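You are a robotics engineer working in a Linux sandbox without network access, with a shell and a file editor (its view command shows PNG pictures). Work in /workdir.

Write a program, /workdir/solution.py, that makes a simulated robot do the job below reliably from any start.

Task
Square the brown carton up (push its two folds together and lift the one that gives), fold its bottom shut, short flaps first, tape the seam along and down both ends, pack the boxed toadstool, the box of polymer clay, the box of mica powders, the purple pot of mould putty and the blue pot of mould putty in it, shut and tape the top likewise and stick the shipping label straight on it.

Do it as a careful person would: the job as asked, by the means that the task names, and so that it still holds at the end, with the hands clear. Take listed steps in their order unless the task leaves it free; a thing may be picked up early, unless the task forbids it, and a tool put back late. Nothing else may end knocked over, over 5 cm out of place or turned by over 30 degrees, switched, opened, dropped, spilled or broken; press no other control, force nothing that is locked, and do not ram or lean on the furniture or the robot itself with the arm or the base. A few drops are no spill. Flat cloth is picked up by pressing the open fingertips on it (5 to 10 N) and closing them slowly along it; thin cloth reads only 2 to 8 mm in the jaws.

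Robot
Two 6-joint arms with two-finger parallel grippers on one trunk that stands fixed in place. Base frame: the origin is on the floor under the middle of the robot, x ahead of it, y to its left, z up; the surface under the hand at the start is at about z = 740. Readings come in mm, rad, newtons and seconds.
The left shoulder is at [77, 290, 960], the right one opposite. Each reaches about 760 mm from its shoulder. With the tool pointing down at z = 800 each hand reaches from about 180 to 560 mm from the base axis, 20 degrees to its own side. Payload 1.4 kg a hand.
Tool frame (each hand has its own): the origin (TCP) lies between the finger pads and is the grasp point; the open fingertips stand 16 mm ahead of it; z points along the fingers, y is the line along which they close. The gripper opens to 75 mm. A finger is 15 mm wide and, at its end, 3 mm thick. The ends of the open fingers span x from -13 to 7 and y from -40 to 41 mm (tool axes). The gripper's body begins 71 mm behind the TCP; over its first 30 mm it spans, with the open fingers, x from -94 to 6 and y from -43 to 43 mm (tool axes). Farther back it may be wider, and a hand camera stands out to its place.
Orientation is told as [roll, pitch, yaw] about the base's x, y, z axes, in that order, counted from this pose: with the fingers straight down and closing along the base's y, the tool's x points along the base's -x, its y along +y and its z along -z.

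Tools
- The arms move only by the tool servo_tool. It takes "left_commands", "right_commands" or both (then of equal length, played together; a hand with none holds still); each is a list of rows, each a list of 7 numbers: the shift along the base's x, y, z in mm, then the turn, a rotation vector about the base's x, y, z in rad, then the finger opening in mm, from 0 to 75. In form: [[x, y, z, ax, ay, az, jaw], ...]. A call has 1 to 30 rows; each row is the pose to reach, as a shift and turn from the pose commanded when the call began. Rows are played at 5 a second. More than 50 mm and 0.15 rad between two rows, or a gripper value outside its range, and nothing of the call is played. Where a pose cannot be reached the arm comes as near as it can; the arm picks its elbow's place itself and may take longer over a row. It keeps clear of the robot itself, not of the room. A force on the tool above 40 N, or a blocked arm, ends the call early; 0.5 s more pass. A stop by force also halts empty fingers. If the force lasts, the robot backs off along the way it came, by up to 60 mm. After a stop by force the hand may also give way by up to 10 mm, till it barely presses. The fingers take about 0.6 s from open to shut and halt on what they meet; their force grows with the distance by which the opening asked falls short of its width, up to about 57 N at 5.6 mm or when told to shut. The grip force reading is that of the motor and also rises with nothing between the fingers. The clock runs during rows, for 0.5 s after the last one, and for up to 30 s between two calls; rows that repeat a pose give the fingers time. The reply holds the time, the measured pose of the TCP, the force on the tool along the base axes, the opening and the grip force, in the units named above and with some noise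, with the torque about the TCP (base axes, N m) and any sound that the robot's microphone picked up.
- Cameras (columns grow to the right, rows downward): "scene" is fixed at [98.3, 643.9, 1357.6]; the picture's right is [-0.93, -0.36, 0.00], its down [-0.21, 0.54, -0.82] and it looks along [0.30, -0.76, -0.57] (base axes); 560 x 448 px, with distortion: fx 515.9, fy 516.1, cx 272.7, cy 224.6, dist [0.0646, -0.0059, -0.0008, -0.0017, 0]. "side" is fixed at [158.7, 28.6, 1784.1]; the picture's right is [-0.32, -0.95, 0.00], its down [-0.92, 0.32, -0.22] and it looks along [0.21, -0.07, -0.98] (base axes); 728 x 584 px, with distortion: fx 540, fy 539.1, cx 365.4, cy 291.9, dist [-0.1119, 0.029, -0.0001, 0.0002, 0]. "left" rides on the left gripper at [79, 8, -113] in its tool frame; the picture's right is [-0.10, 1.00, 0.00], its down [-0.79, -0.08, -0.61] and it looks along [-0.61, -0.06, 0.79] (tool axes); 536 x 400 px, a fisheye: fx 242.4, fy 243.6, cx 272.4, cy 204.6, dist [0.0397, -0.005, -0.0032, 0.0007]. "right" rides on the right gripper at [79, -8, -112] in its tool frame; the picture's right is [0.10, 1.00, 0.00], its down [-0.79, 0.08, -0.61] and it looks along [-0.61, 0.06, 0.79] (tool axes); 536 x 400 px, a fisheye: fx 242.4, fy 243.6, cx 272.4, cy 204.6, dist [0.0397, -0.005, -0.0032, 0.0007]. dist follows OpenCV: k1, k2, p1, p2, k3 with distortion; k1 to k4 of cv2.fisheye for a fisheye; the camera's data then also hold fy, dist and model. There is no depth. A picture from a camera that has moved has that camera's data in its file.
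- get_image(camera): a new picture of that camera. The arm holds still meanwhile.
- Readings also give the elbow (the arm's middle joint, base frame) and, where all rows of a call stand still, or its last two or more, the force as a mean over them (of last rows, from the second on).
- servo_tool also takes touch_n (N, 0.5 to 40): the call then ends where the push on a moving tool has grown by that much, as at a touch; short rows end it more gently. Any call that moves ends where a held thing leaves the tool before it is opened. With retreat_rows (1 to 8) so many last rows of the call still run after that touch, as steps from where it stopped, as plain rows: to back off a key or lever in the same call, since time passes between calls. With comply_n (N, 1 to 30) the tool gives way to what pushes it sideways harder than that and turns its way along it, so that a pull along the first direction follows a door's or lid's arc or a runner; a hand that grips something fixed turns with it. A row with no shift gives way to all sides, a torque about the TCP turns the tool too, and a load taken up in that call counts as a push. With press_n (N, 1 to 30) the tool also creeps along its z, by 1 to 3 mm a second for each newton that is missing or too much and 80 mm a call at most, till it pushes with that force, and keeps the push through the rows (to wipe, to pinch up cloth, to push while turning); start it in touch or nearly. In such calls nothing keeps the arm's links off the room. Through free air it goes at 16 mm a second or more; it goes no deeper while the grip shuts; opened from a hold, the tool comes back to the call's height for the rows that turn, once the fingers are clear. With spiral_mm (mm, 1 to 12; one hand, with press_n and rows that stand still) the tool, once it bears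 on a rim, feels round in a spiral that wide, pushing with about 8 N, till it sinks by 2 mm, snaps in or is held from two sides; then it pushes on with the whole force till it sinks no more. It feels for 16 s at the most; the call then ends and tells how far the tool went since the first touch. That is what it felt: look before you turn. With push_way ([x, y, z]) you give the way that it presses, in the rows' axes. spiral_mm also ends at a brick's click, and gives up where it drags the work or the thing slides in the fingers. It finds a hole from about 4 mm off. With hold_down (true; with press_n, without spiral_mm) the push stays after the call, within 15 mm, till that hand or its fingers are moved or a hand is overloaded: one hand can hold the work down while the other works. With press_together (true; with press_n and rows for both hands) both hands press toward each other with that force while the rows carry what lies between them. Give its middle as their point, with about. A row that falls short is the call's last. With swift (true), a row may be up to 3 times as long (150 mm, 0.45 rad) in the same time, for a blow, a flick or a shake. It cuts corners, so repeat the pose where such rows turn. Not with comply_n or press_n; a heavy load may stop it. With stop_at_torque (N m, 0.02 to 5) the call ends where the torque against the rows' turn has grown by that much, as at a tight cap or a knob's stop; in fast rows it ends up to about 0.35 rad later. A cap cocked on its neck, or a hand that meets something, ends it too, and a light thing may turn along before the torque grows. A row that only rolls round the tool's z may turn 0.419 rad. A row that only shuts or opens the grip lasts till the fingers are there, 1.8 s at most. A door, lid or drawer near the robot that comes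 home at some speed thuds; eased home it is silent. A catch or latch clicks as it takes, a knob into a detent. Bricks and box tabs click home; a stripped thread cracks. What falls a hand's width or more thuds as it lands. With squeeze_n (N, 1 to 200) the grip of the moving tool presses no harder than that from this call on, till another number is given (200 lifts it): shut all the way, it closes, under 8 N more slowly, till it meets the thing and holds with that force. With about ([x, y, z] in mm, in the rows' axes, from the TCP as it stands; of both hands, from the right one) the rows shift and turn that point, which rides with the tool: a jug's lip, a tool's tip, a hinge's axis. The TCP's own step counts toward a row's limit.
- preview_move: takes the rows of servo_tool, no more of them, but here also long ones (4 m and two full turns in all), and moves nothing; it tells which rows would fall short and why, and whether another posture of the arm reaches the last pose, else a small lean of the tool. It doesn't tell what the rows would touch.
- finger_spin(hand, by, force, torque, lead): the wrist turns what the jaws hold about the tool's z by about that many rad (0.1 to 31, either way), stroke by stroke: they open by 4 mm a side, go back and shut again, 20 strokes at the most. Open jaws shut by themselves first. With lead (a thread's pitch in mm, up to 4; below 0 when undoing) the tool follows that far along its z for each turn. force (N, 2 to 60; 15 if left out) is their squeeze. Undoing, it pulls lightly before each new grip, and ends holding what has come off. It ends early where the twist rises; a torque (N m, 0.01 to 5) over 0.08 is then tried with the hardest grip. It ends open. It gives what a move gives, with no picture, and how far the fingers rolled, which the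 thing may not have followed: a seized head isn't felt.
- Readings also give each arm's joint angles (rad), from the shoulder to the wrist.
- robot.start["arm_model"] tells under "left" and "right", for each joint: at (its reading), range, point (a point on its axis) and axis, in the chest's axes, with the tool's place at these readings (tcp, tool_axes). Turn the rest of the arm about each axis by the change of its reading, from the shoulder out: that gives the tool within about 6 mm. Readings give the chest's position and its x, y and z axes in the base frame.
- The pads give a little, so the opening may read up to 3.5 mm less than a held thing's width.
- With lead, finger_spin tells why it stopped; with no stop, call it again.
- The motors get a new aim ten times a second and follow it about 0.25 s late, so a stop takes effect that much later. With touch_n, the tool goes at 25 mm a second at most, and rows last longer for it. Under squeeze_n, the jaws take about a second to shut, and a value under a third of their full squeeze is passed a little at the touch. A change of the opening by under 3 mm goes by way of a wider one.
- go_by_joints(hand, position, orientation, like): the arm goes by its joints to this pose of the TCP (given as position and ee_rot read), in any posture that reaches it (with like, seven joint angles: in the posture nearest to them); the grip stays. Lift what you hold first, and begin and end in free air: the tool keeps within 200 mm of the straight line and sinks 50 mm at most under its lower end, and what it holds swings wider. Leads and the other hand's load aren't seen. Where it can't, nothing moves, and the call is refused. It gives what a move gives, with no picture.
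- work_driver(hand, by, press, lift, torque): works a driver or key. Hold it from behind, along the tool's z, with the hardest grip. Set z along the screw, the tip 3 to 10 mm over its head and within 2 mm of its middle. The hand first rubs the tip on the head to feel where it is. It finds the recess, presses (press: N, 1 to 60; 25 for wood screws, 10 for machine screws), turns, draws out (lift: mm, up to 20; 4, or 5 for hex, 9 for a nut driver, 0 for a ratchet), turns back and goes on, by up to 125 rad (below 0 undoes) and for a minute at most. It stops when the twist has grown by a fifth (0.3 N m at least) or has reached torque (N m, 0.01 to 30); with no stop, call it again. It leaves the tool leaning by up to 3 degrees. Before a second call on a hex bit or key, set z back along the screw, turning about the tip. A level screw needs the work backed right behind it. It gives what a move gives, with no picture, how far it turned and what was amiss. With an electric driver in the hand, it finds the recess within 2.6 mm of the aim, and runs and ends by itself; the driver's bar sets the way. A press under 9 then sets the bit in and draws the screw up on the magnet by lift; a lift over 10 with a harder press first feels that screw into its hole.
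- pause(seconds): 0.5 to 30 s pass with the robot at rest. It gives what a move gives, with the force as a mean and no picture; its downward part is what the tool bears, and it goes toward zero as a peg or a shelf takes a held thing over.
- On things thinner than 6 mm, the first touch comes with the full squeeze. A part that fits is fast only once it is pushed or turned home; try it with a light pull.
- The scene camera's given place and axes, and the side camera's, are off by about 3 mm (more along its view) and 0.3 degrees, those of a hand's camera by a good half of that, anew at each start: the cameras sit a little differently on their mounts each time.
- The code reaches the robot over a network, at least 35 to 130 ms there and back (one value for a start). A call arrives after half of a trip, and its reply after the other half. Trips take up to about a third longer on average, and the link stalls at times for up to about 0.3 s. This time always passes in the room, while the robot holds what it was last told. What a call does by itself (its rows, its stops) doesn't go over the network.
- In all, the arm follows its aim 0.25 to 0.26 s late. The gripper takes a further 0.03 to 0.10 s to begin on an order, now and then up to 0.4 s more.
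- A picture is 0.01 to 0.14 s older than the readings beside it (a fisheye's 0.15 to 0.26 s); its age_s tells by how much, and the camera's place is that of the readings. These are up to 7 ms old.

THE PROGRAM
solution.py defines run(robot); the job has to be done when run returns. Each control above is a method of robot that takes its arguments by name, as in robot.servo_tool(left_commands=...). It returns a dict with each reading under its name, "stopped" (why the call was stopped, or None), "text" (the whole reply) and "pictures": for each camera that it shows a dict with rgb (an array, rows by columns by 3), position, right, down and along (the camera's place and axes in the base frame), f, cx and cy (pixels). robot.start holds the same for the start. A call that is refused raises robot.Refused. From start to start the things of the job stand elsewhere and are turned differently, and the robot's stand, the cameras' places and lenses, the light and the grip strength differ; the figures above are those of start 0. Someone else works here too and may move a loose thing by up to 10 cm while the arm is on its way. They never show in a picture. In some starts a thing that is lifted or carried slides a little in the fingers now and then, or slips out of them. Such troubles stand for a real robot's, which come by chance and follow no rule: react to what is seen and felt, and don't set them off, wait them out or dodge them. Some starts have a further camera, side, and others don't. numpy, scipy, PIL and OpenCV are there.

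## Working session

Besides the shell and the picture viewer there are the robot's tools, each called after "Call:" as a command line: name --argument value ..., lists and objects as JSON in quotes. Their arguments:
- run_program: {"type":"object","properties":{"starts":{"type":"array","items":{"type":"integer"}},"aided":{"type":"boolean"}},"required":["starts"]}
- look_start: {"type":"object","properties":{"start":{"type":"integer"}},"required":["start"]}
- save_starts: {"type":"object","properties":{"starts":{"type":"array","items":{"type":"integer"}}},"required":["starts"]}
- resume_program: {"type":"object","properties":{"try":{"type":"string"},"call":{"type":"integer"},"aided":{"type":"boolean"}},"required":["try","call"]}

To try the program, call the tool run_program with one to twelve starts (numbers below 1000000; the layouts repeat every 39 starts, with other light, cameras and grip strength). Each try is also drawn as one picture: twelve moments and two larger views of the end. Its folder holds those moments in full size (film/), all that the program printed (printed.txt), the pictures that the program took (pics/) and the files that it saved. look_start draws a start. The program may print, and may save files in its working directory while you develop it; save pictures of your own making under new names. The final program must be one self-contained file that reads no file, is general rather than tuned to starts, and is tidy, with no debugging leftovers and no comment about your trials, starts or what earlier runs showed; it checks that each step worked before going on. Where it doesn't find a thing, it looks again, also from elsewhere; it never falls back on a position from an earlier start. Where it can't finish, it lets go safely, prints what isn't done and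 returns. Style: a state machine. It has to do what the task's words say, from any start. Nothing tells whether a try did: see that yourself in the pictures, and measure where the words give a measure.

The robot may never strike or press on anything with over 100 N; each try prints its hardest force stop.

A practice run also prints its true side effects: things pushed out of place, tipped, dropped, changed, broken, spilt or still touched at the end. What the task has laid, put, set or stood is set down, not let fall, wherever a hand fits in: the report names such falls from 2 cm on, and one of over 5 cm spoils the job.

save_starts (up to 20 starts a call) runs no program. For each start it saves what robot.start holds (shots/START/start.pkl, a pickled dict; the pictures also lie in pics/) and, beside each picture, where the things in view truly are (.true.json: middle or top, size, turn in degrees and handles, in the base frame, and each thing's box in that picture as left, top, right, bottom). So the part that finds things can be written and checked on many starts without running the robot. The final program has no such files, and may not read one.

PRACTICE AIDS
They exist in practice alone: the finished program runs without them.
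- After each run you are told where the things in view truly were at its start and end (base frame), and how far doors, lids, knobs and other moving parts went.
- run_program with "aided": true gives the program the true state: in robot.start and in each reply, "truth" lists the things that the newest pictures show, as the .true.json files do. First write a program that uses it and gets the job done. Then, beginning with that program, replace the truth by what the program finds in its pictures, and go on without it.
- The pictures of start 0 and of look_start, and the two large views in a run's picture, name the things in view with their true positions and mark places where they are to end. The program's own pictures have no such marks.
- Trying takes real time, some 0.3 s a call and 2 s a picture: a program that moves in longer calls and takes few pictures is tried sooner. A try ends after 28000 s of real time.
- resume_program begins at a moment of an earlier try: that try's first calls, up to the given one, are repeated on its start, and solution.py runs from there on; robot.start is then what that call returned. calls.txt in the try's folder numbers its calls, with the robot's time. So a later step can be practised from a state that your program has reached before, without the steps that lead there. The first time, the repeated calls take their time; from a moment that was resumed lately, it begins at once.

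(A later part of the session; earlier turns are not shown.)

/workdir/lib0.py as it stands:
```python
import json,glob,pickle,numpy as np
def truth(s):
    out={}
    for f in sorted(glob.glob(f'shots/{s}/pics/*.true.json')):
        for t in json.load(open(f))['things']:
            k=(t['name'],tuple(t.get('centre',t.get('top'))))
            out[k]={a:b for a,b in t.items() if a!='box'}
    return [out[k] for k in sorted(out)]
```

View /workdir/pics/a.png

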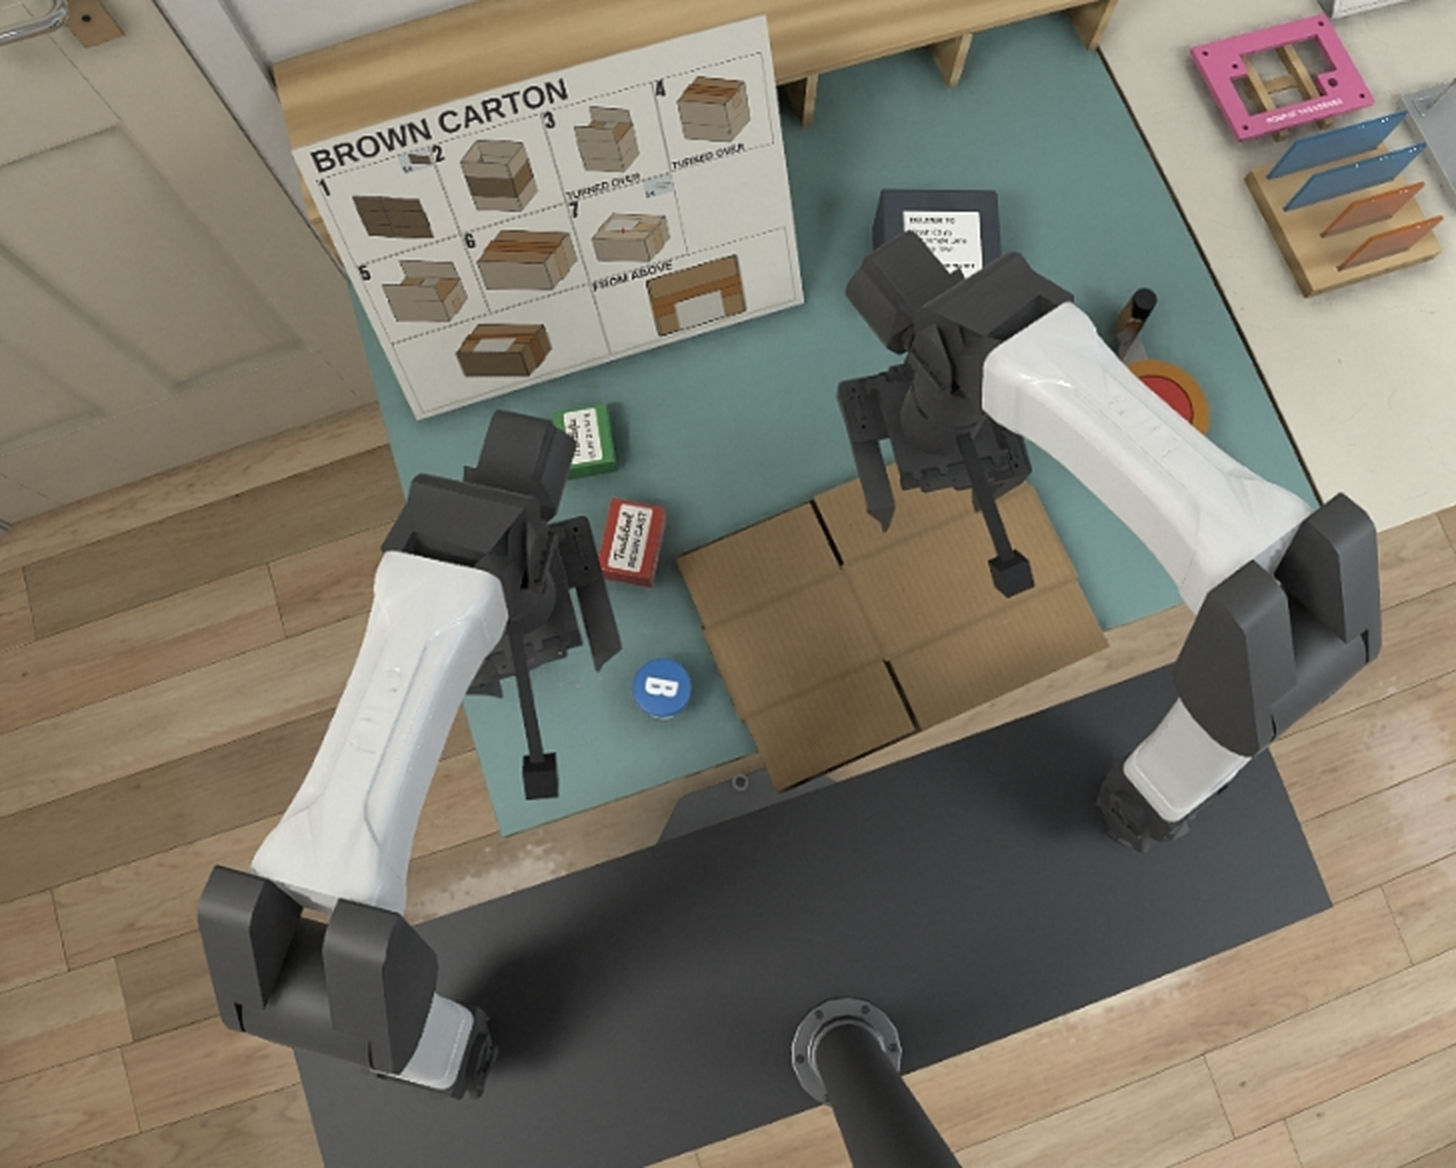

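View /workdir/pics/b.png

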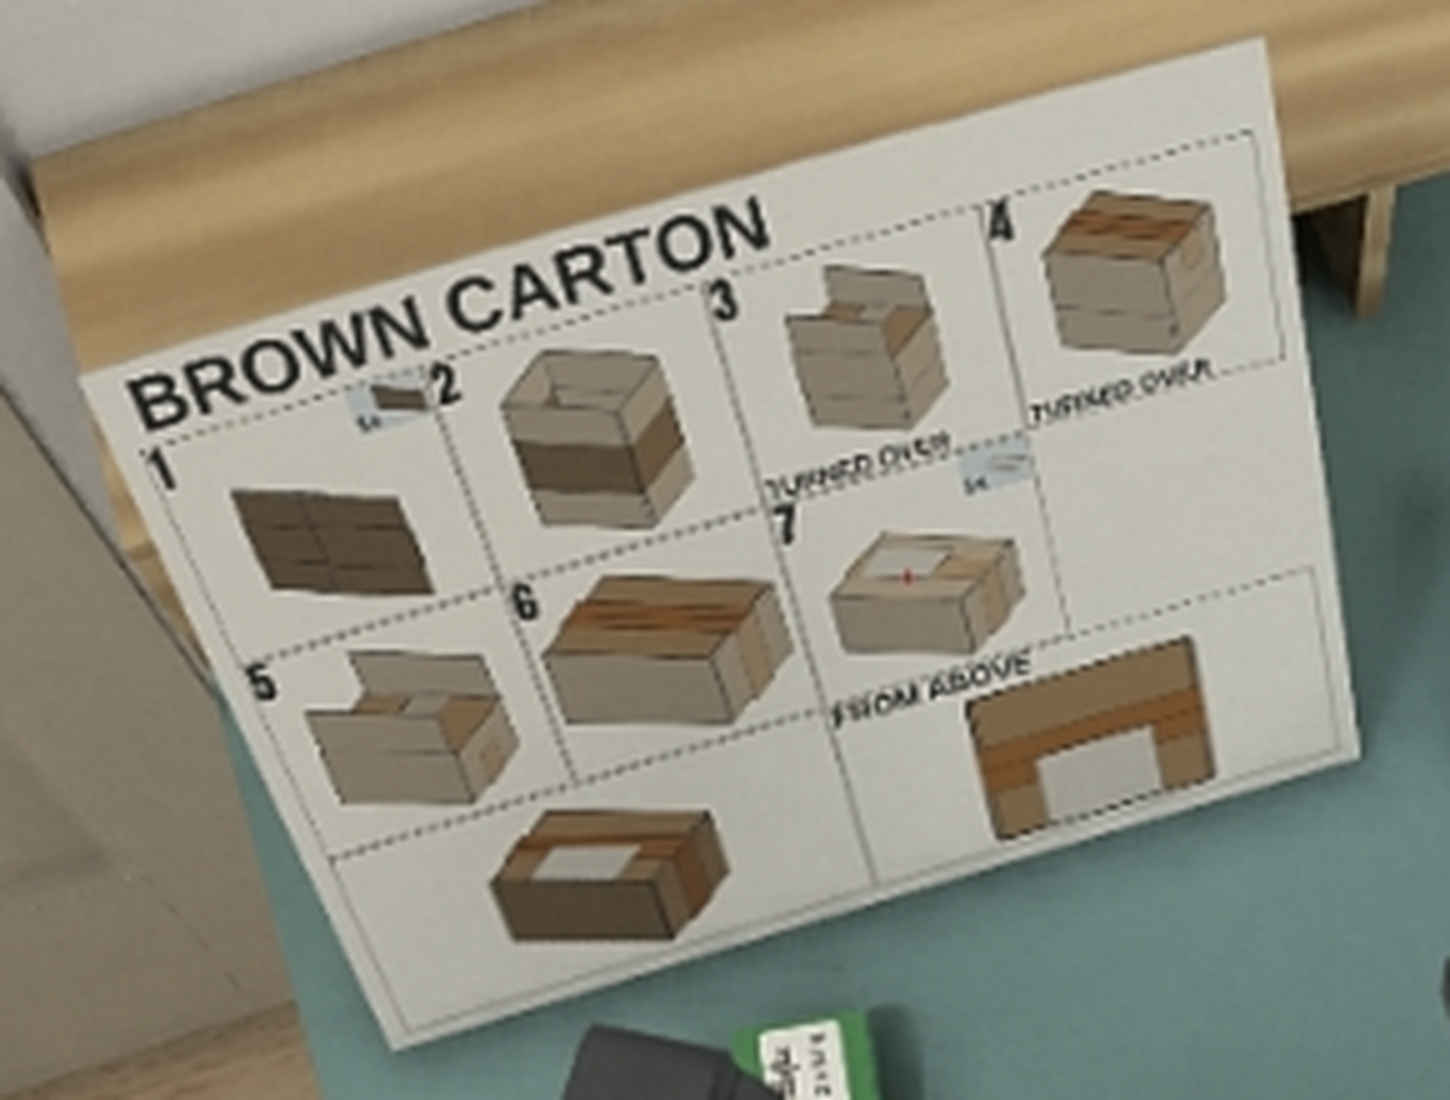

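```bash
cd /workdir; ls shots/*/pics/000_side.png | wc -l; python3 -c "
from PIL import Image
W=Image.new('RGB',(728*2,584*2))
for i,s in enumerate([1,4,11,13]):
    im=Image.open(f'shots/{s}/pics/000_side.png'); W.paste(im,((i%2)*728,(i//2)*584))
W.save('pics/a.png')
import json
for s in range(20):
    print(s,[ (json.load(open(f'shots/{s}/pics/000_{c}.json'))['position'],json.load(open(f'shots/{s}/pics/000_{c}.json'))['along'],json.load(open(f'shots/{s}/pics/000_{c}.json'))['f']) for c in ['scene','side']])
from lib0 import *
for t in truth(1): print(t) if 'gun' in t['name'] else 0
print(set(t['name'] for s in range(20) for t in truth(s)))
"
```

```text
20
0 [([98.3, 643.9, 1357.6], [0.2962, -0.7628, -0.5749], 515.9), ([158.7, 28.6, 1784.1], [0.207, -0.071, -0.9758], 540.0)]
1 [([926.3, 399.8, 1577.8], [-0.4709, -0.3454, -0.8118], 446.9), ([242.5, -227.4, 1783.1], [0.2392, 0.3234, -0.9155], 564.1)]
2 [([1029.7, 461.5, 1521.0], [-0.5311, -0.4903, -0.6911], 434.7), ([281.1, -126.5, 1828.7], [0.1915, 0.1308, -0.9727], 527.9)]
3 [([849.0, 615.9, 1412.7], [-0.4652, -0.6383, -0.6133], 436.0), ([45.7, -69.8, 1814.8], [0.3227, 0.0452, -0.9454], 638.7)]
4 [([292.9, 756.0, 1371.7], [0.021, -0.7809, -0.6242], 453.6), ([-73.3, -377.3, 2101.7], [0.358, 0.2505, -0.8995], 695.6)]
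5 [([825.8, -615.2, 1503.0], [-0.3449, 0.6048, -0.7178], 414.2), ([91.3, 142.4, 1805.5], [0.2909, -0.0464, -0.9556], 498.9)]
6 [([-141.6, -1059.7, 1721.8], [0.4022, 0.6568, -0.6378], 585.5), ([-104.9, 12.4, 2221.4], [0.371, -0.0922, -0.9241], 695.6)]
7 [([871.6, -420.4, 1500.9], [-0.4876, 0.4615, -0.7411], 415.2), ([168.5, 20.7, 1775.3], [0.2021, -0.0195, -0.9792], 689.3)]
8 [([122.6, -698.2, 1557.2], [0.3136, 0.657, -0.6856], 443.7), ([41.3, 278.2, 1873.4], [0.3109, -0.2188, -0.9249], 564.5)]
9 [([22.1, -666.0, 1408.5], [0.3909, 0.6952, -0.6032], 447.0), ([638.2, 36.5, 1852.4], [-0.2364, 0.0622, -0.9697], 493.0)]
10 [([87.3, -771.8, 1455.6], [0.3441, 0.7224, -0.5998], 471.4), ([209.9, 114.7, 1812.0], [0.2155, -0.0546, -0.975], 465.0)]
11 [([919.7, 690.3, 1439.2], [-0.4967, -0.6449, -0.5809], 422.2), ([144.4, -161.7, 1841.3], [0.31, 0.1735, -0.9348], 516.3)]
12 [([241.6, 669.7, 1754.8], [0.1888, -0.5745, -0.7965], 601.1), ([576.3, -50.7, 1943.9], [-0.0889, 0.125, -0.9882], 404.9)]
13 [([502.6, -780.3, 1475.4], [0.0133, 0.7852, -0.6191], 566.5), ([219.0, -121.2, 1825.6], [0.2316, 0.1317, -0.9638], 530.8)]
14 [([867.3, 708.3, 1391.6], [-0.5087, -0.6221, -0.5951], 463.7), ([232.2, 364.8, 1783.2], [0.1724, -0.315, -0.9333], 573.2)]
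15 [([294.5, 578.5, 1706.9], [0.1819, -0.6154, -0.767], 601.1), ([-6.1, 175.7, 2202.1], [0.3274, -0.1827, -0.927], 695.6)]
16 [([756.5, 345.4, 1686.1], [-0.355, -0.3547, -0.865], 444.0), ([130.5, 23.6, 1826.2], [0.2056, 0.0149, -0.9785], 608.9)]
17 [([-12.9, -785.7, 1453.3], [0.4152, 0.6651, -0.6206], 458.4), ([378.6, 150.4, 2253.3], [-0.0295, -0.1752, -0.9841], 695.6)]
18 [([603.6, 822.6, 1446.3], [-0.1602, -0.7993, -0.5792], 601.1), ([204.1, 119.9, 1876.6], [0.1911, -0.0418, -0.9807], 620.4)]
19 [([69.6, -609.3, 1487.3], [0.5452, 0.5278, -0.6513], 601.1), ([528.9, -232.7, 1781.7], [0.0308, 0.1832, -0.9826], 539.8)]
{'name': 'red tape gun', 'centre': [469.0, -378.0, 769.0], 'size': [307.0, 125.0, 58.0], 'yaw': 6.0, 'tilt': 0, 'foot_top_z': [740.0, 798.0], 'handles': [[377.0, -405.0, 769.0]]}
{'brown carton', 'brown carton left wall', 'pot of mould putty', 'brown carton inside', 'red tape gun', 'brown carton front top flap', 'short wall', 'brown carton left bottom flap', 'brown carton left top flap', 'brown carton right wall', 'boxed toadstool', 'brown carton back top flap', 'box of mica powders', 'brown carton right top flap', 'shipping label', 'brown carton back wall', 'brown carton back bottom flap', 'brown carton front bottom flap', 'brown carton right bottom flap', 'box of polymer clay'}
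```

View /workdir/pics/a.png

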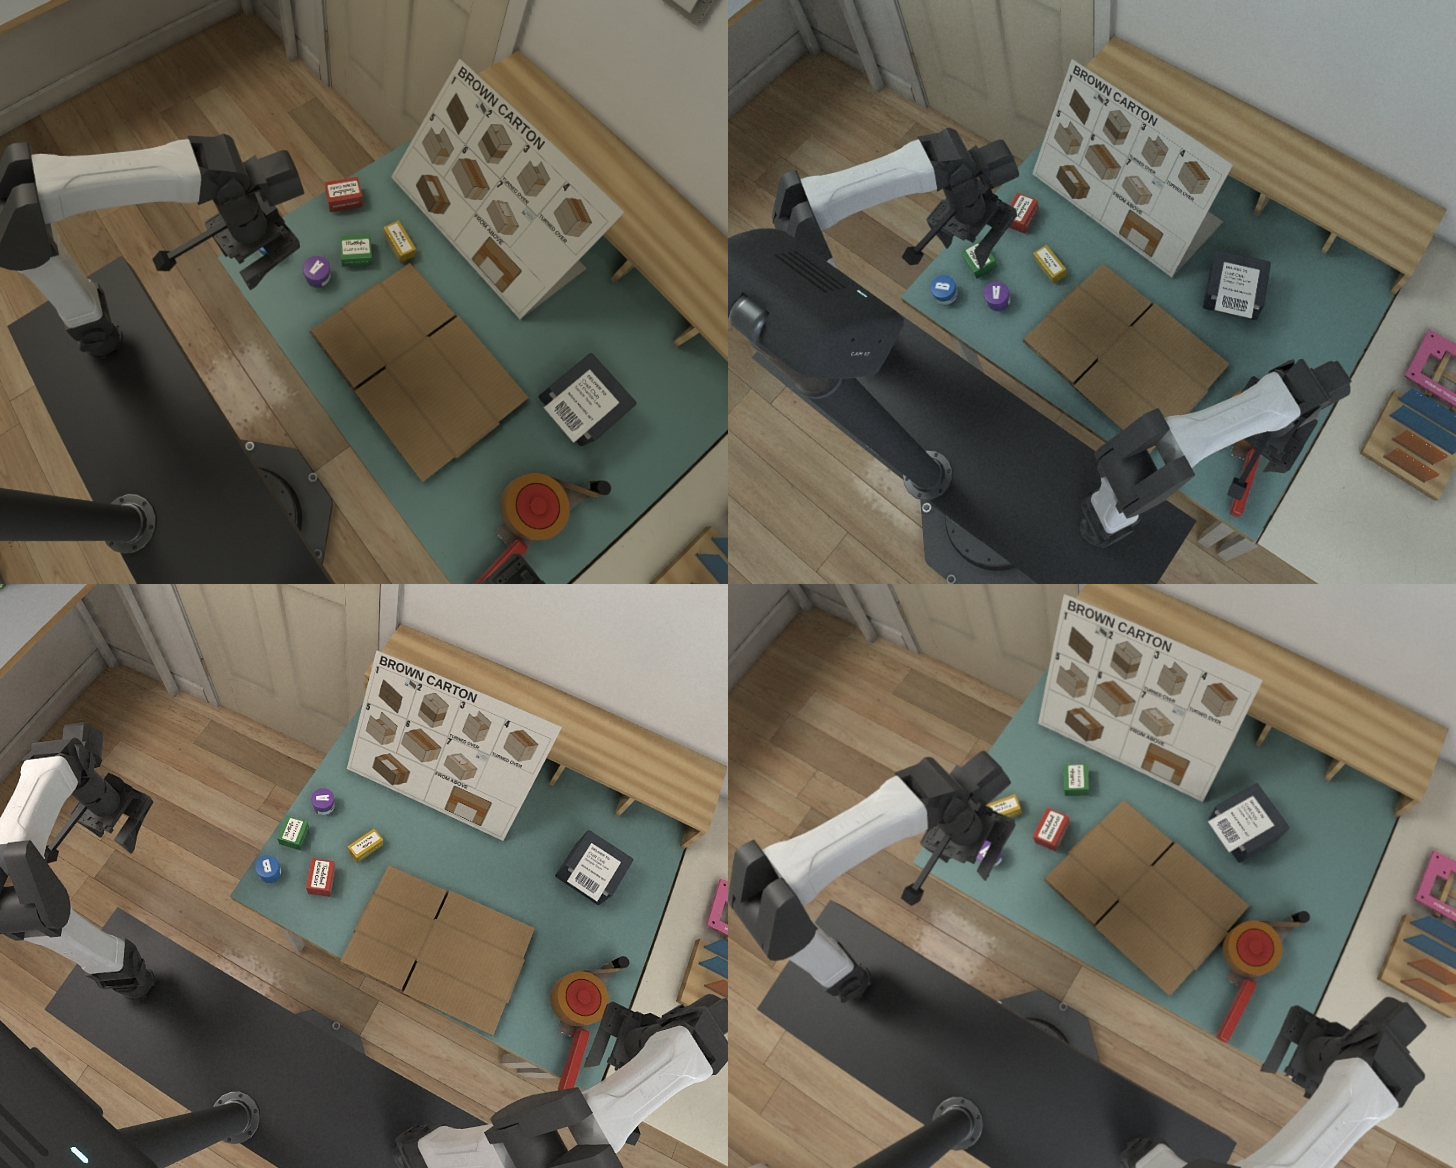

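```bash
cd /workdir; python3 -c "
from PIL import Image
W=Image.new('RGB',(560*3,448*2))
for i,s in enumerate([1,5,7,9,13,19]):
    im=Image.open(f'shots/{s}/pics/000_scene.png'); W.paste(im,((i%3)*560,(i//3)*448))
W.save('pics/a.png')
W=Image.new('RGB',(536*3,400*2))
for i,s in enumerate([1,4,7,11,13,19]):
    im=Image.open(f'shots/{s}/pics/000_right.png'); W.paste(im,((i%3)*536,(i//3)*400))
W.save('pics/b.png')
"; pip list 2>/dev/null; which gcc g++ cc
```

```text
which: no gcc in (/usr/local/sbin:/usr/local/bin:/usr/sbin:/usr/bin:/sbin:/bin)
which: no g++ in (/usr/local/sbin:/usr/local/bin:/usr/sbin:/usr/bin:/sbin:/bin)
which: no cc in (/usr/local/sbin:/usr/local/bin:/usr/sbin:/usr/bin:/sbin:/bin)
```

View /workdir/pics/a.png

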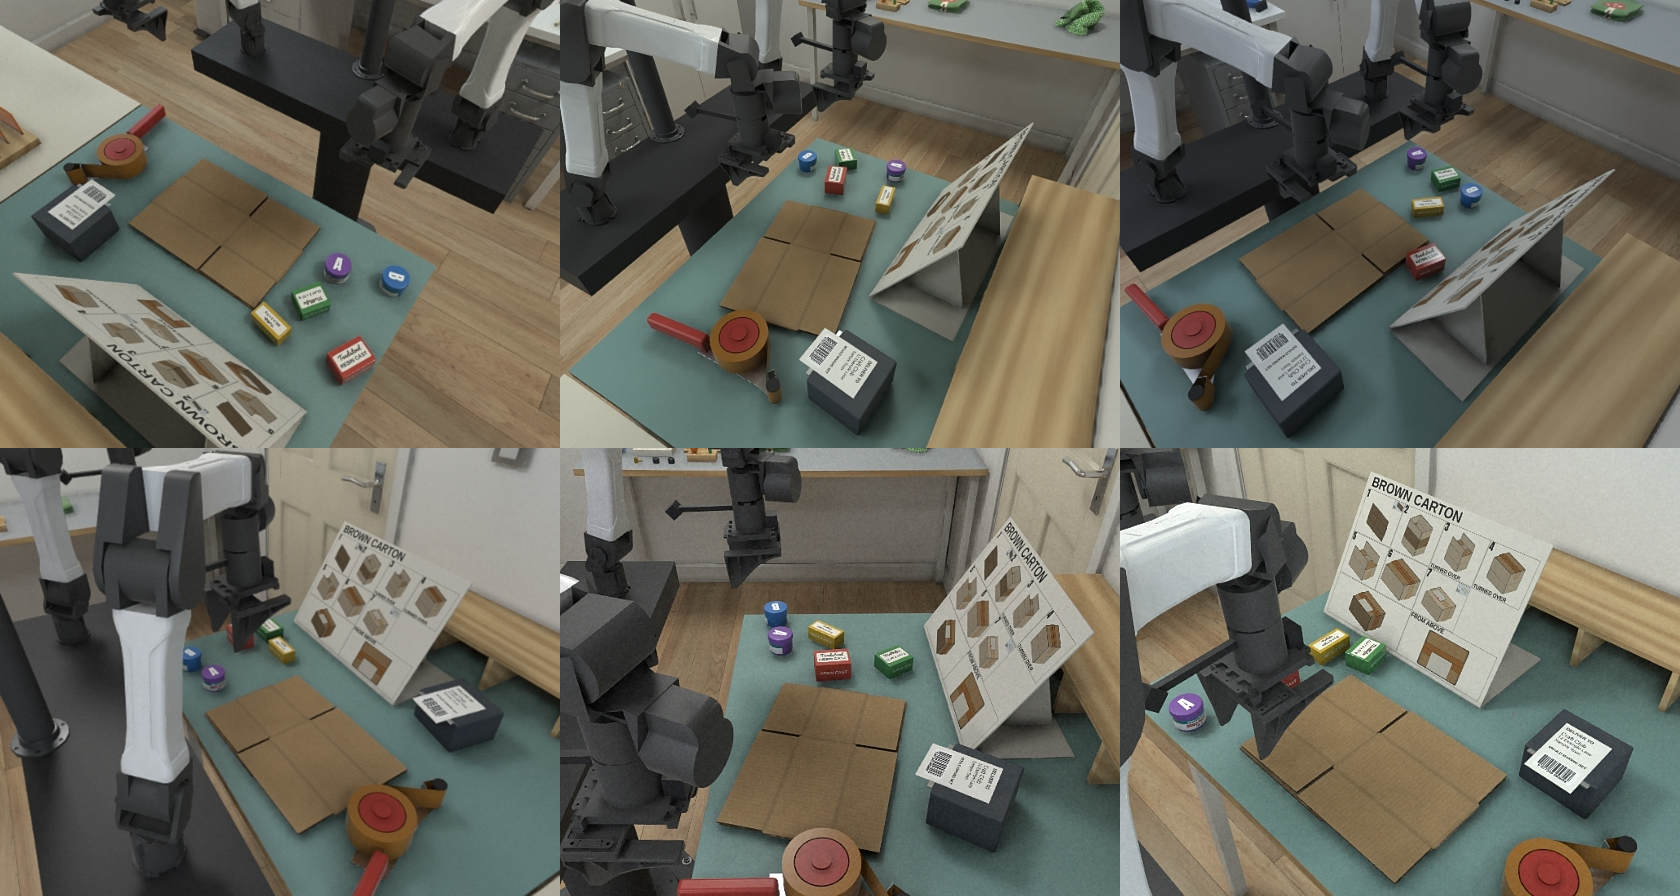

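View /workdir/pics/b.png

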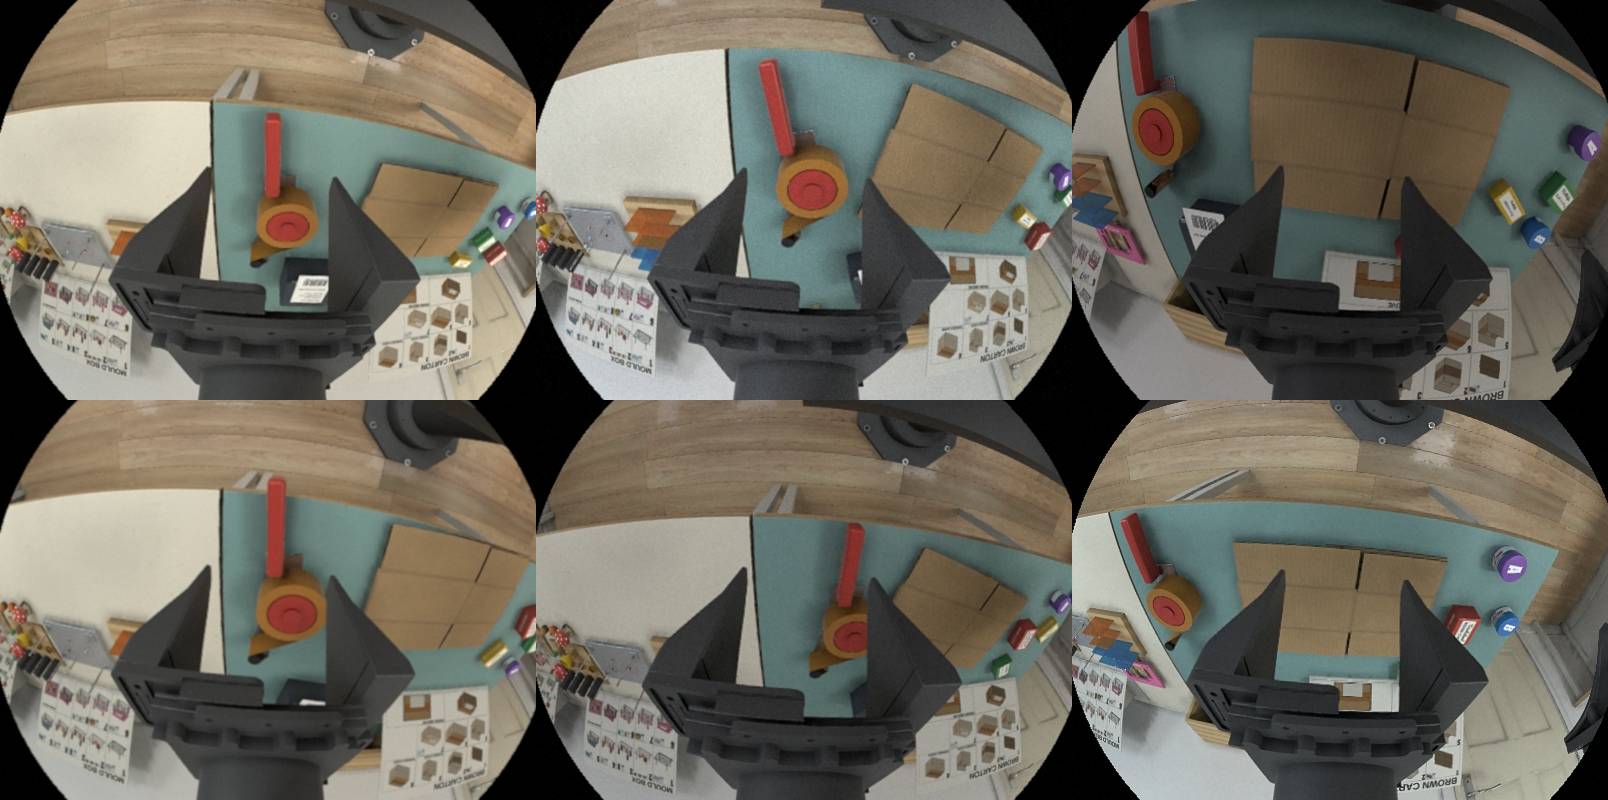

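```bash
mkdir -p /workdir/dev; cd /workdir; cat > dev/kin.py <<'E'
import math
import numpy as np
import cv2
from scipy.spatial.transform import Rotation

DOWN = np.diag([-1.0, 1.0, -1.0])
X, Y, Z = np.eye(3)


def vec(*a):
    return np.array(a, float)


def unit(v):
    v = np.asarray(v, float)
    return v / np.linalg.norm(v)


def rot(v):
    """Rotation matrix of a rotation vector."""
    return cv2.Rodrigues(np.asarray(v, float))[0]


def turn(axis, degrees):
    return rot(unit(axis) * math.radians(degrees))


def rotvec(R):
    return Rotation.from_matrix(R).as_rotvec()


def tool_axes(z, y=None, x=None):
    """Tool orientation with the fingers along z and y (or x) as near as can be to the one given."""
    z = unit(z)
    if y is None:
        y = np.cross(z, x)
    y = unit(y - z * np.dot(y, z))
    return np.column_stack([np.cross(y, z), y, z])


class Chain:
    """Kinematics of one arm, from the robot's own arm model."""
    JOINTS = [0, 1, 3, 4, 5, 6]

    def __init__(self, start, side):
        m = start["arm_model"][side]
        chest = np.array(start["chest position"])
        self.q0 = np.array(m["at"])[self.JOINTS]
        self.low, self.high = np.array(m["range"])[self.JOINTS].T
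        self.points = np.array(m["point"])[self.JOINTS] + chest
        self.axes = np.array([unit(m["axis"][j]) for j in self.JOINTS])
        self.tcp = np.array(m["tcp"]) + chest
        u, _, vt = np.linalg.svd(np.array(m["tool_axes"]).T)
        self.R = u @ vt

    def forward(self, q):
        R, t = np.eye(3), np.zeros(3)
        points, axes = np.empty((6, 3)), np.empty((6, 3))
        for j in range(6):
            points[j], axes[j] = R @ self.points[j] + t, R @ self.axes[j]
            step = rot(axes[j] * (q[j] - self.q0[j]))
            R, t = step @ R, step @ (t - points[j]) + points[j]
        return R @ self.tcp + t, R @ self.R, points, axes

    def jacobian(self, q):
        p, R, points, axes = self.forward(q)
        return p, R, np.vstack([np.cross(axes, p - points).T, axes.T])

    def inverse(self, p, R, seed=None):
        """Joint angles for a pose, and by how much (mm) it is missed."""
        q = np.array(self.q0 if seed is None else seed, float)
        weight = vec(1, 1, 1, 200, 200, 200)
        for _ in range(60):
            p1, R1, J = self.jacobian(q)
            e = np.r_[p - p1, cv2.Rodrigues(R @ R1.T)[0].ravel()] * weight
            if np.linalg.norm(e) < 0.05:
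                break
            J = J * weight[:, None]
            dq = np.linalg.solve(J.T @ J + 100 * np.eye(6), J.T @ e)
            dq *= min(1, 0.4 / np.abs(dq).max())
            q1 = np.clip(q + dq, self.low, np.minimum(self.high, [9, 9, 2.85, 9, 9, 9]))
            if np.abs(q1 - q).max() < 1e-5:
                break
            q = q1
        return q, float(np.linalg.norm(e))
E
cat > dev/e1.py <<'E'
import time, pickle
def run(robot):
    S=robot.start
    ch={s:Chain(S,s) for s in ('left','right')}
    cmd={s:[np.array(S[s+'_position']),Rotation.from_euler('xyz',S[s+'_ee_rot']).as_matrix()@DOWN] for s in ch}
    def go(s,p,R,jaw=75):
        p0,R0=cmd[s]; d=p-p0; w=rotvec(R@R0.T)
        n=max(2,int(math.ceil(max(np.linalg.norm(d)/35,np.linalg.norm(w)/0.13))))
        rows=[list(d*(i+1)/n)+list(w*(i+1)/n)+[jaw] for i in range(n)]
        t=time.time()
        r=robot.servo_tool(**{s+'_commands':rows})
        cmd[s]=[p,R]
        print('GO',s,p,'ik',ch[s].inverse(p,R),'real',time.time()-t, 'rows',n); print(r['text']); print(list(r.keys()), list(r['pictures']))
        q=np.array(r[s+'_joint angles'])[Chain.JOINTS]
        pp,RR,_,_=ch[s].forward(q)
        Rm=Rotation.from_euler('xyz',r[s+'_ee_rot']).as_matrix()@DOWN
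        print('fk',pp,rotvec(RR@Rm.T),'err',np.array(r[s+'_position'])-p,rotvec(Rm@R.T))
    def pic(c):
        t=time.time(); r=robot.get_image(camera=c); print('pic',time.time()-t,r['text'][:300],list(r.keys())); print([x for x in r.get('truth',[]) if 'gun' in str(x) or 'tape' in str(x)])
    go('right',vec(400,-400,900),DOWN); pic('right')
    R=turn(Y,-30)@DOWN
    go('right',vec(620,-410,850),turn(Y,-20)@DOWN); pic('right')
    go('right',vec(600,-480,800),turn(Z,80)@turn(Y,-25)@turn(X,-20)@DOWN); pic('right');pic('side')
    go('right',vec(600,-480,880),turn(Z,80)@turn(Y,-25)@turn(X,-20)@DOWN)
    go('right',vec(580,-330,880),turn(Z,-70)@turn(Y,-25)@turn(X,20)@DOWN)
    go('right',vec(580,-360,820),turn(Z,-70)@turn(Y,-25)@turn(X,20)@DOWN); pic('right')
    go('right',vec(560,-290,880),R)
    go('right',vec(570,-285,790),turn(Y,-45)@DOWN); pic('right')
    go('left',vec(450,100,950),DOWN)
    go('right',vec(450,-200,950),DOWN)
    go('right',vec(470,-30,900),turn(Z,80)@turn(Y,-55)@DOWN); pic('right'); pic('scene')
E
cat dev/kin.py dev/e1.py > solution.py
```

```text
(no output)
```

Call:
run_program --starts '[1]' --aided true

```text
start 1: the program ran to its end; ended at 24 s after 19 calls; force stops 0; side effects: none; picture: runs/002_start1/film.png
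truly, at the start (base frame, mm): brown carton middle [505.0, 35.0, 742.0], turned -90.0 degrees; boxed toadstool middle [611.0, 346.0, 761.0], turned 155.0 degrees; brown carton inside top [460.0, 35.0, 818.0], turned -90.0 degrees; box of polymer clay middle [553.0, 222.0, 757.0], turned -32.0 degrees; box of mica powders middle [638.0, 186.0, 756.0], turned -100.0 degrees; pot of mould putty middle [460.0, 227.0, 761.0], turned 107.0 degrees; pot of mould putty middle [417.0, 336.0, 761.0], turned 16.0 degrees; shipping label middle [675.0, -285.0, 815.0], turned -90.0 degrees; brown carton left bottom flap middle [420.0, 65.0, 748.0], turned to 0.0 degrees (shut 90.0, open 0.0); red tape gun middle [469.0, -378.0, 769.0], turned 6.0 degrees; brown carton front bottom flap middle [416.0, 35.0, 742.0], turned to 0.0 degrees (shut 90.0, open 0.0); brown carton left wall middle [505.0, 65.0, 748.0], turned to 2.0 degrees (shut 90.0, open 0.0); brown carton left top flap middle [590.0, 65.0, 748.0], turned to 0.0 degrees (shut 90.0, open 0.0); brown carton right bottom flap middle [420.0, -145.0, 744.0], turned to -0.0 degrees (shut 90.0, open 0.0); brown carton front top flap middle [594.0, 35.0, 742.0], turned to 0.0 degrees (shut 90.0, open 0.0); brown carton back bottom flap middle [416.0, -115.0, 751.0], turned to 0.0 degrees (shut 90.0, open 0.0)
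truly, at the end (base frame, mm): brown carton middle [505.0, 35.0, 742.0], turned -90.0 degrees; boxed toadstool middle [611.0, 346.0, 761.0], turned 155.0 degrees; brown carton inside top [460.0, 35.0, 818.0], turned -90.0 degrees; box of polymer clay middle [553.0, 222.0, 757.0], turned -32.0 degrees; box of mica powders middle [638.0, 186.0, 756.0], turned -100.0 degrees; pot of mould putty middle [460.0, 227.0, 761.0], turned 107.0 degrees; pot of mould putty middle [417.0, 336.0, 761.0], turned 16.0 degrees; shipping label middle [675.0, -285.0, 815.0], turned -90.0 degrees; brown carton back bottom flap middle [416.0, -115.0, 751.0], turned to 0.0 degrees (shut 90.0, open 0.0); brown carton front bottom flap middle [416.0, 35.0, 742.0], turned to 0.0 degrees (shut 90.0, open 0.0); brown carton back wall middle [505.0, -115.0, 751.0], turned to 178.0 degrees (shut 90.0, open 0.0); brown carton left bottom flap middle [420.0, 65.0, 748.0], turned to 0.0 degrees (shut 90.0, open 0.0); brown carton left wall middle [505.0, 65.0, 748.0], turned to 2.0 degrees (shut 90.0, open 0.0); brown carton back top flap middle [594.0, -115.0, 751.0], turned to 0.0 degrees (shut 90.0, open 0.0); brown carton front top flap middle [594.0, 35.0, 742.0], turned to 0.0 degrees (shut 90.0, open 0.0); brown carton left top flap middle [590.0, 65.0, 748.0], turned to 0.0 degrees (shut 90.0, open 0.0)
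truly, parts that move: brown carton left bottom flap turns from 90 (shut) to 0 (open) degrees: 0 at the start, 0 to 0 on the way, 0 at the end; brown carton front bottom flap turns from 90 (shut) to 0 (open) degrees: 0 at the start, 0 to 0 on the way, 0 at the end; brown carton left wall turns from 90 (shut) to 0 (open) degrees: 2 at the start, 2 to 2 on the way, 2 at the end; brown carton left top flap turns from 90 (shut) to 0 (open) degrees: 0 at the start, 0 to 0 on the way, 0 at the end; brown carton right bottom flap turns from 90 (shut) to 0 (open) degrees: -0 at the start, -0 to -0 on the way, -0 at the end; brown carton front top flap turns from 90 (shut) to 0 (open) degrees: 0 at the start, 0 to 0 on the way, 0 at the end; brown carton back bottom flap turns from 90 (shut) to 0 (open) degrees: 0 at the start, 0 to 0 on the way, 0 at the end; brown carton back wall turns from 90 (shut) to 0 (open) degrees: 178 at the start, 178 to 178 on the way, 178 at the end
 0.229]
right_elbow: [234.0, -258.9, 1170.9]
right joints allow a turn about the tool's z of: [1.745, -2.269]
chest position: [-0.0, -0.1, 959.9]
chest axes: [[1.0, 0.0, 0.0], [0.0, 1.0, 0.0], [0.0, 0.0, 1.0]]
['stopped', 'text', 'time', 'left_position', 'left_ee_rot', 'left_contact_force', 'left_ft_torque', 'left_grip_width', 'left_grip_force', 'left_joint angles', 'left_elbow', 'right_position', 'right_ee_rot', 'right_contact_force', 'right_ft_torque', 'right_grip_width', 'right_grip_force', 'right_joint angles', 'right_elbow', "right joints allow a turn about the tool's z of", 'chest position', 'chest axes', 'truth', 'pictures'] []
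fk [ 429.13802523 -201.24309965  956.00360617] [ 1.22428353e-03 -1.36373927e-03  1.98265051e-05] err [-20.9  -1.3   6.1] [-0.00205242  0.02099495  0.00502081]
GO right [470. -30. 900.] ik (array([ 0.39047155,  0.49992654,  1.72425645,  0.26464217,  0.80668949,
       -0.73532001]), 0.000602902484530193) real 1.460386037826538 rows 13
time: 24.0
left_position: [437.2, 112.5, 953.9]
left_ee_rot: [-0.009, -0.01, 0.0]
left_contact_force: [-6.9, 3.2, -1.9]
left_ft_torque: [-0.04, 0.01, -0.05]
left_grip_width: 74.9
left_grip_force: 0.0
left_joint angles: [0.417, 0.81, 0.0, 0.791, 1.527, 1.566, 0.417]
left_elbow: [253.0, 213.9, 1142.1]
right_position: [452.7, -30.4, 909.0]
right_ee_rot: [-0.011, -0.931, 1.389]
right_contact_force: [-2.5, -1.2, 2.4]
right_ft_torque: [-0.12, 0.12, -0.06]
right_grip_width: 74.9
right_grip_force: 0.2
right_joint angles: [0.417, 0.426, 0.0, 1.784, 0.276, 0.853, -0.714]
right_elbow: [177.8, -248.1, 1200.0]
right joints allow a turn about the tool's z of: [2.793, -1.222]
chest position: [-0.0, -0.1, 959.9]
chest axes: [[1.0, 0.0, 0.0], [0.0, 1.0, 0.0], [0.0, 0.0, 1.0]]
['stopped', 'text', 'time', 'left_position', 'left_ee_rot', 'left_contact_force', 'left_ft_torque', 'left_grip_width', 'left_grip_force', 'left_joint angles', 'left_elbow', 'right_position', 'right_ee_rot', 'right_contact_force', 'right_ft_torque', 'right_grip_width', 'right_grip_force', 'right_joint angles', 'right_elbow', "right joints allow a turn about the tool's z of", 'chest position', 'chest axes', 'truth', 'pictures'] []
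fk [452.60285125 -30.33793409 908.96970611] [9.85813526e-05 1.19696038e-03 2.01854267e-03] err [-17.3  -0.4   9. ] [-0.02961425 -0.00121011 -0.01618165]
pic 1.0481197834014893 taken ['stopped', 'text', 'taken', 'truth', 'pictures']
[]
pic 0.49385976791381836 taken ['stopped', 'text', 'taken', 'truth', 'pictures']
[]
```

```bash
cd /workdir; ls runs/002_start1 runs/002_start1/*/; grep -E "^(GO|fk|pic|stopp)|real" runs/002_start1/printed.txt | cut -c1-220; cat runs/002_start1/calls.txt | cut -c1-200 | head -8
cat > dev/m.py <<'E'
import sys,glob
from PIL import Image,ImageDraw
# usage: m.py out cols scale files...
out=sys.argv[1]; cols=int(sys.argv[2]); sc=float(sys.argv[3]); fs=sys.argv[4:]
ims=[Image.open(f).convert('RGB') for f in fs]
w=int(max(i.width for i in ims)*sc); h=int(max(i.height for i in ims)*sc)
W=Image.new('RGB',(w*cols,h*((len(ims)+cols-1)//cols)))
for k,(i,f) in enumerate(zip(ims,fs)):
    i=i.resize((int(i.width*sc),int(i.height*sc)),Image.LANCZOS); ImageDraw.Draw(i).text((3,3),f.split('/')[-1],fill=(255,255,0))
    W.paste(i,((k%cols)*w,(k//cols)*h))
W.save(out)
E
python3 dev/m.py pics/a.png 2 1.5 $(ls runs/002_start1/pics/*right.png | sed -n 2,5p);  python3 dev/m.py pics/b.png 2 1.5 $(ls runs/002_start1/pics/*right.png | sed -n 6,7p)
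```

```text
runs/002_start1:
calls.txt
film
film.png
pics
printed.txt
solution.py

runs/002_start1/film/:
00_0s.png
01_6s.png
02_6s.png
03_12s.png
04_12s.png
05_19s.png
06_19s.png
07_24s.png
08_24s.png
09_24s.png
10_24s.png
11_24s.png

runs/002_start1/pics/:
000_left.json
000_left.png
000_right.json
000_right.png
000_scene.json
000_scene.png
000_side.json
000_side.png
002_right.json
002_right.png
004_right.json
004_right.png
007_right.json
007_right.png
008_side.json
008_side.png
013_right.json
013_right.png
016_right.json
016_right.png
022_right.json
022_right.png
023_scene.json
023_scene.png
GO right [ 400. -400.  900.] ik (array([-0.2543856 ,  0.5127168 ,  1.49630107,  1.1326171 ,  1.57070204,
       -0.25430422]), 0.021374795177962588) real 0.7926440238952637 rows 4
fk [ 395.6565225  -399.77600782  900.28325298] [ 9.22482915e-04 -1.30719567e-04  8.84154273e-05] err [-4.2  0.   0.5] [-0.00200899  0.00899799  0.00200899]
pic 1.0000081062316895 taken ['stopped', 'text', 'taken', 'truth', 'pictures']
GO right [ 620. -410.  850.] ik (array([-0.19907162,  1.23434298,  0.41308822,  1.13709256,  1.50311961,
       -0.18682428]), 9.666041699304374) real 1.1556594371795654 rows 7
fk [ 600.34322919 -411.00302175  862.54488606] [-0.00046018 -0.00041847  0.00119716] err [-19.5  -1.3  12.9] [-0.0094727   0.01804207  0.0016646 ]
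pic 0.7815041542053223 taken ['stopped', 'text', 'taken', 'truth', 'pictures']
GO right [ 600. -480.  800.] ik (array([-0.38759188,  1.06645868,  0.96903014,  0.82024025,  1.09219041,
       -1.63539591]), 0.011255542759991426) real 1.3435378074645996 rows 10
fk [ 585.44187066 -480.55756531  809.23533707] [-0.0023966  -0.00087883  0.00028285] err [-14.8   0.2   8.9] [-0.03999746 -0.0056451  -0.0179078 ]
pic 1.1846613883972168 taken ['stopped', 'text', 'taken', 'truth', 'pictures']
pic 0.692497968673706 taken ['stopped', 'text', 'taken', 'truth', 'pictures']
GO right [ 600. -480.  880.] ik (array([-0.38758742,  1.02119659,  0.73618441,  1.09822594,  1.09219633,
       -1.63535267]), 0.040555749313020494) real 0.6532282829284668 rows 3
fk [ 577.70361357 -478.07454895  872.22817034] [-0.00046515 -0.00109904  0.00066482] err [-22.1   2.4  -7.7] [-0.02526687  0.02431832 -0.01463885]
GO right [ 580. -330.  880.] ik (array([-0.05406435,  0.64632476,  1.4278553 ,  0.56288109,  1.80392099,
        1.02921793]), 0.003453340353377164) real 1.9689407348632812 rows 19
fk [ 558.09301637 -330.5919322   874.21442708] [-0.0009      0.00040513 -0.00011483] err [-21.7  -0.2  -5.4] [0.0277792  0.02918758 0.01998394]
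GO right [ 580. -360.  820.] ik (array([-0.11910668,  0.73812862,  1.52681339,  0.3595925 ,  1.7721106 ,
        0.97111782]), 0.0010639799864605626) real 0.7154958248138428 rows 2
fk [ 563.94791968 -358.51605844  830.34077141] [ 6.51945887e-04  2.92268471e-05 -1.70281009e-04] err [-16.2   1.9  10.2] [0.02345534 0.00670942 0.00452633]
pic 0.6464464664459229 taken ['stopped', 'text', 'taken', 'truth', 'pictures']
GO right [ 560. -290.  880.] ik (array([0.02227467, 0.62358446, 1.44416937, 0.5504293 , 1.58185023,
       0.01937357]), 0.007305569176584898) real 1.1147630214691162 rows 9
fk [ 537.79385229 -292.73985678  873.02204184] [ 0.00097261  0.00014376 -0.00013755] err [-22.   -2.2  -6.8] [ 0.00214476  0.04858361 -0.01503913]
GO right [ 570. -285.  790.] ik (array([ 0.0357247 ,  0.68826753,  1.87691845, -0.20856982,  1.59597969,
        0.02534381]), 0.0010972168219878578) real 0.6307046413421631 rows 3
fk [ 554.40230453 -285.30392764  800.83305864] [-0.00106337  0.00105369  0.00027446] err [-15.2  -0.2  11.2] [ 0.00433214  0.01938732 -0.00079848]
pic 0.6837425231933594 taken ['stopped', 'text', 'taken', 'truth', 'pictures']
GO left [450. 100. 950.] ik (array([0.43158152, 0.9944199 , 0.45500363, 1.53589   , 1.57066271,
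       0.43178017]), 48.74373088304939) real 0.9068489074707031 rows 6
fk [436.8853287  113.81955563 952.81697616] [0.00122406 0.00094503 0.00092816] err [-13.2  13.6   3.1] [-0.00902094 -0.00697293 -0.00603144]
GO right [ 450. -200.  950.] ik (array([0.22674241, 0.72677965, 0.95234748, 1.46254775, 1.57069315,
       0.22683144]), 0.008346836204370519) real 1.2150804996490479 rows 7
fk [ 429.13802523 -201.24309965  956.00360617] [ 1.22428353e-03 -1.36373927e-03  1.98265051e-05] err [-20.9  -1.3   6.1] [-0.00205242  0.02099495  0.00502081]
GO right [470. -30. 900.] ik (array([ 0.39047155,  0.49992654,  1.72425645,  0.26464217,  0.80668949,
       -0.73532001]), 0.000602902484530193) real 1.460386037826538 rows 13
fk [452.60285125 -30.33793409 908.96970611] [9.85813526e-05 1.19696038e-03 2.01854267e-03] err [-17.3  -0.4   9. ] [-0.02961425 -0.00121011 -0.01618165]
pic 1.0481197834014893 taken ['stopped', 'text', 'taken', 'truth', 'pictures']
pic 0.49385976791381836 taken ['stopped', 'text', 'taken', 'truth', 'pictures']
1 1.5 s servo_tool
2 1.6 s get_image
3 3.7 s servo_tool
4 3.8 s get_image
5 6.5 s servo_tool
6 6.6 s get_image
7 6.7 s get_image
8 7.9 s servo_tool
```

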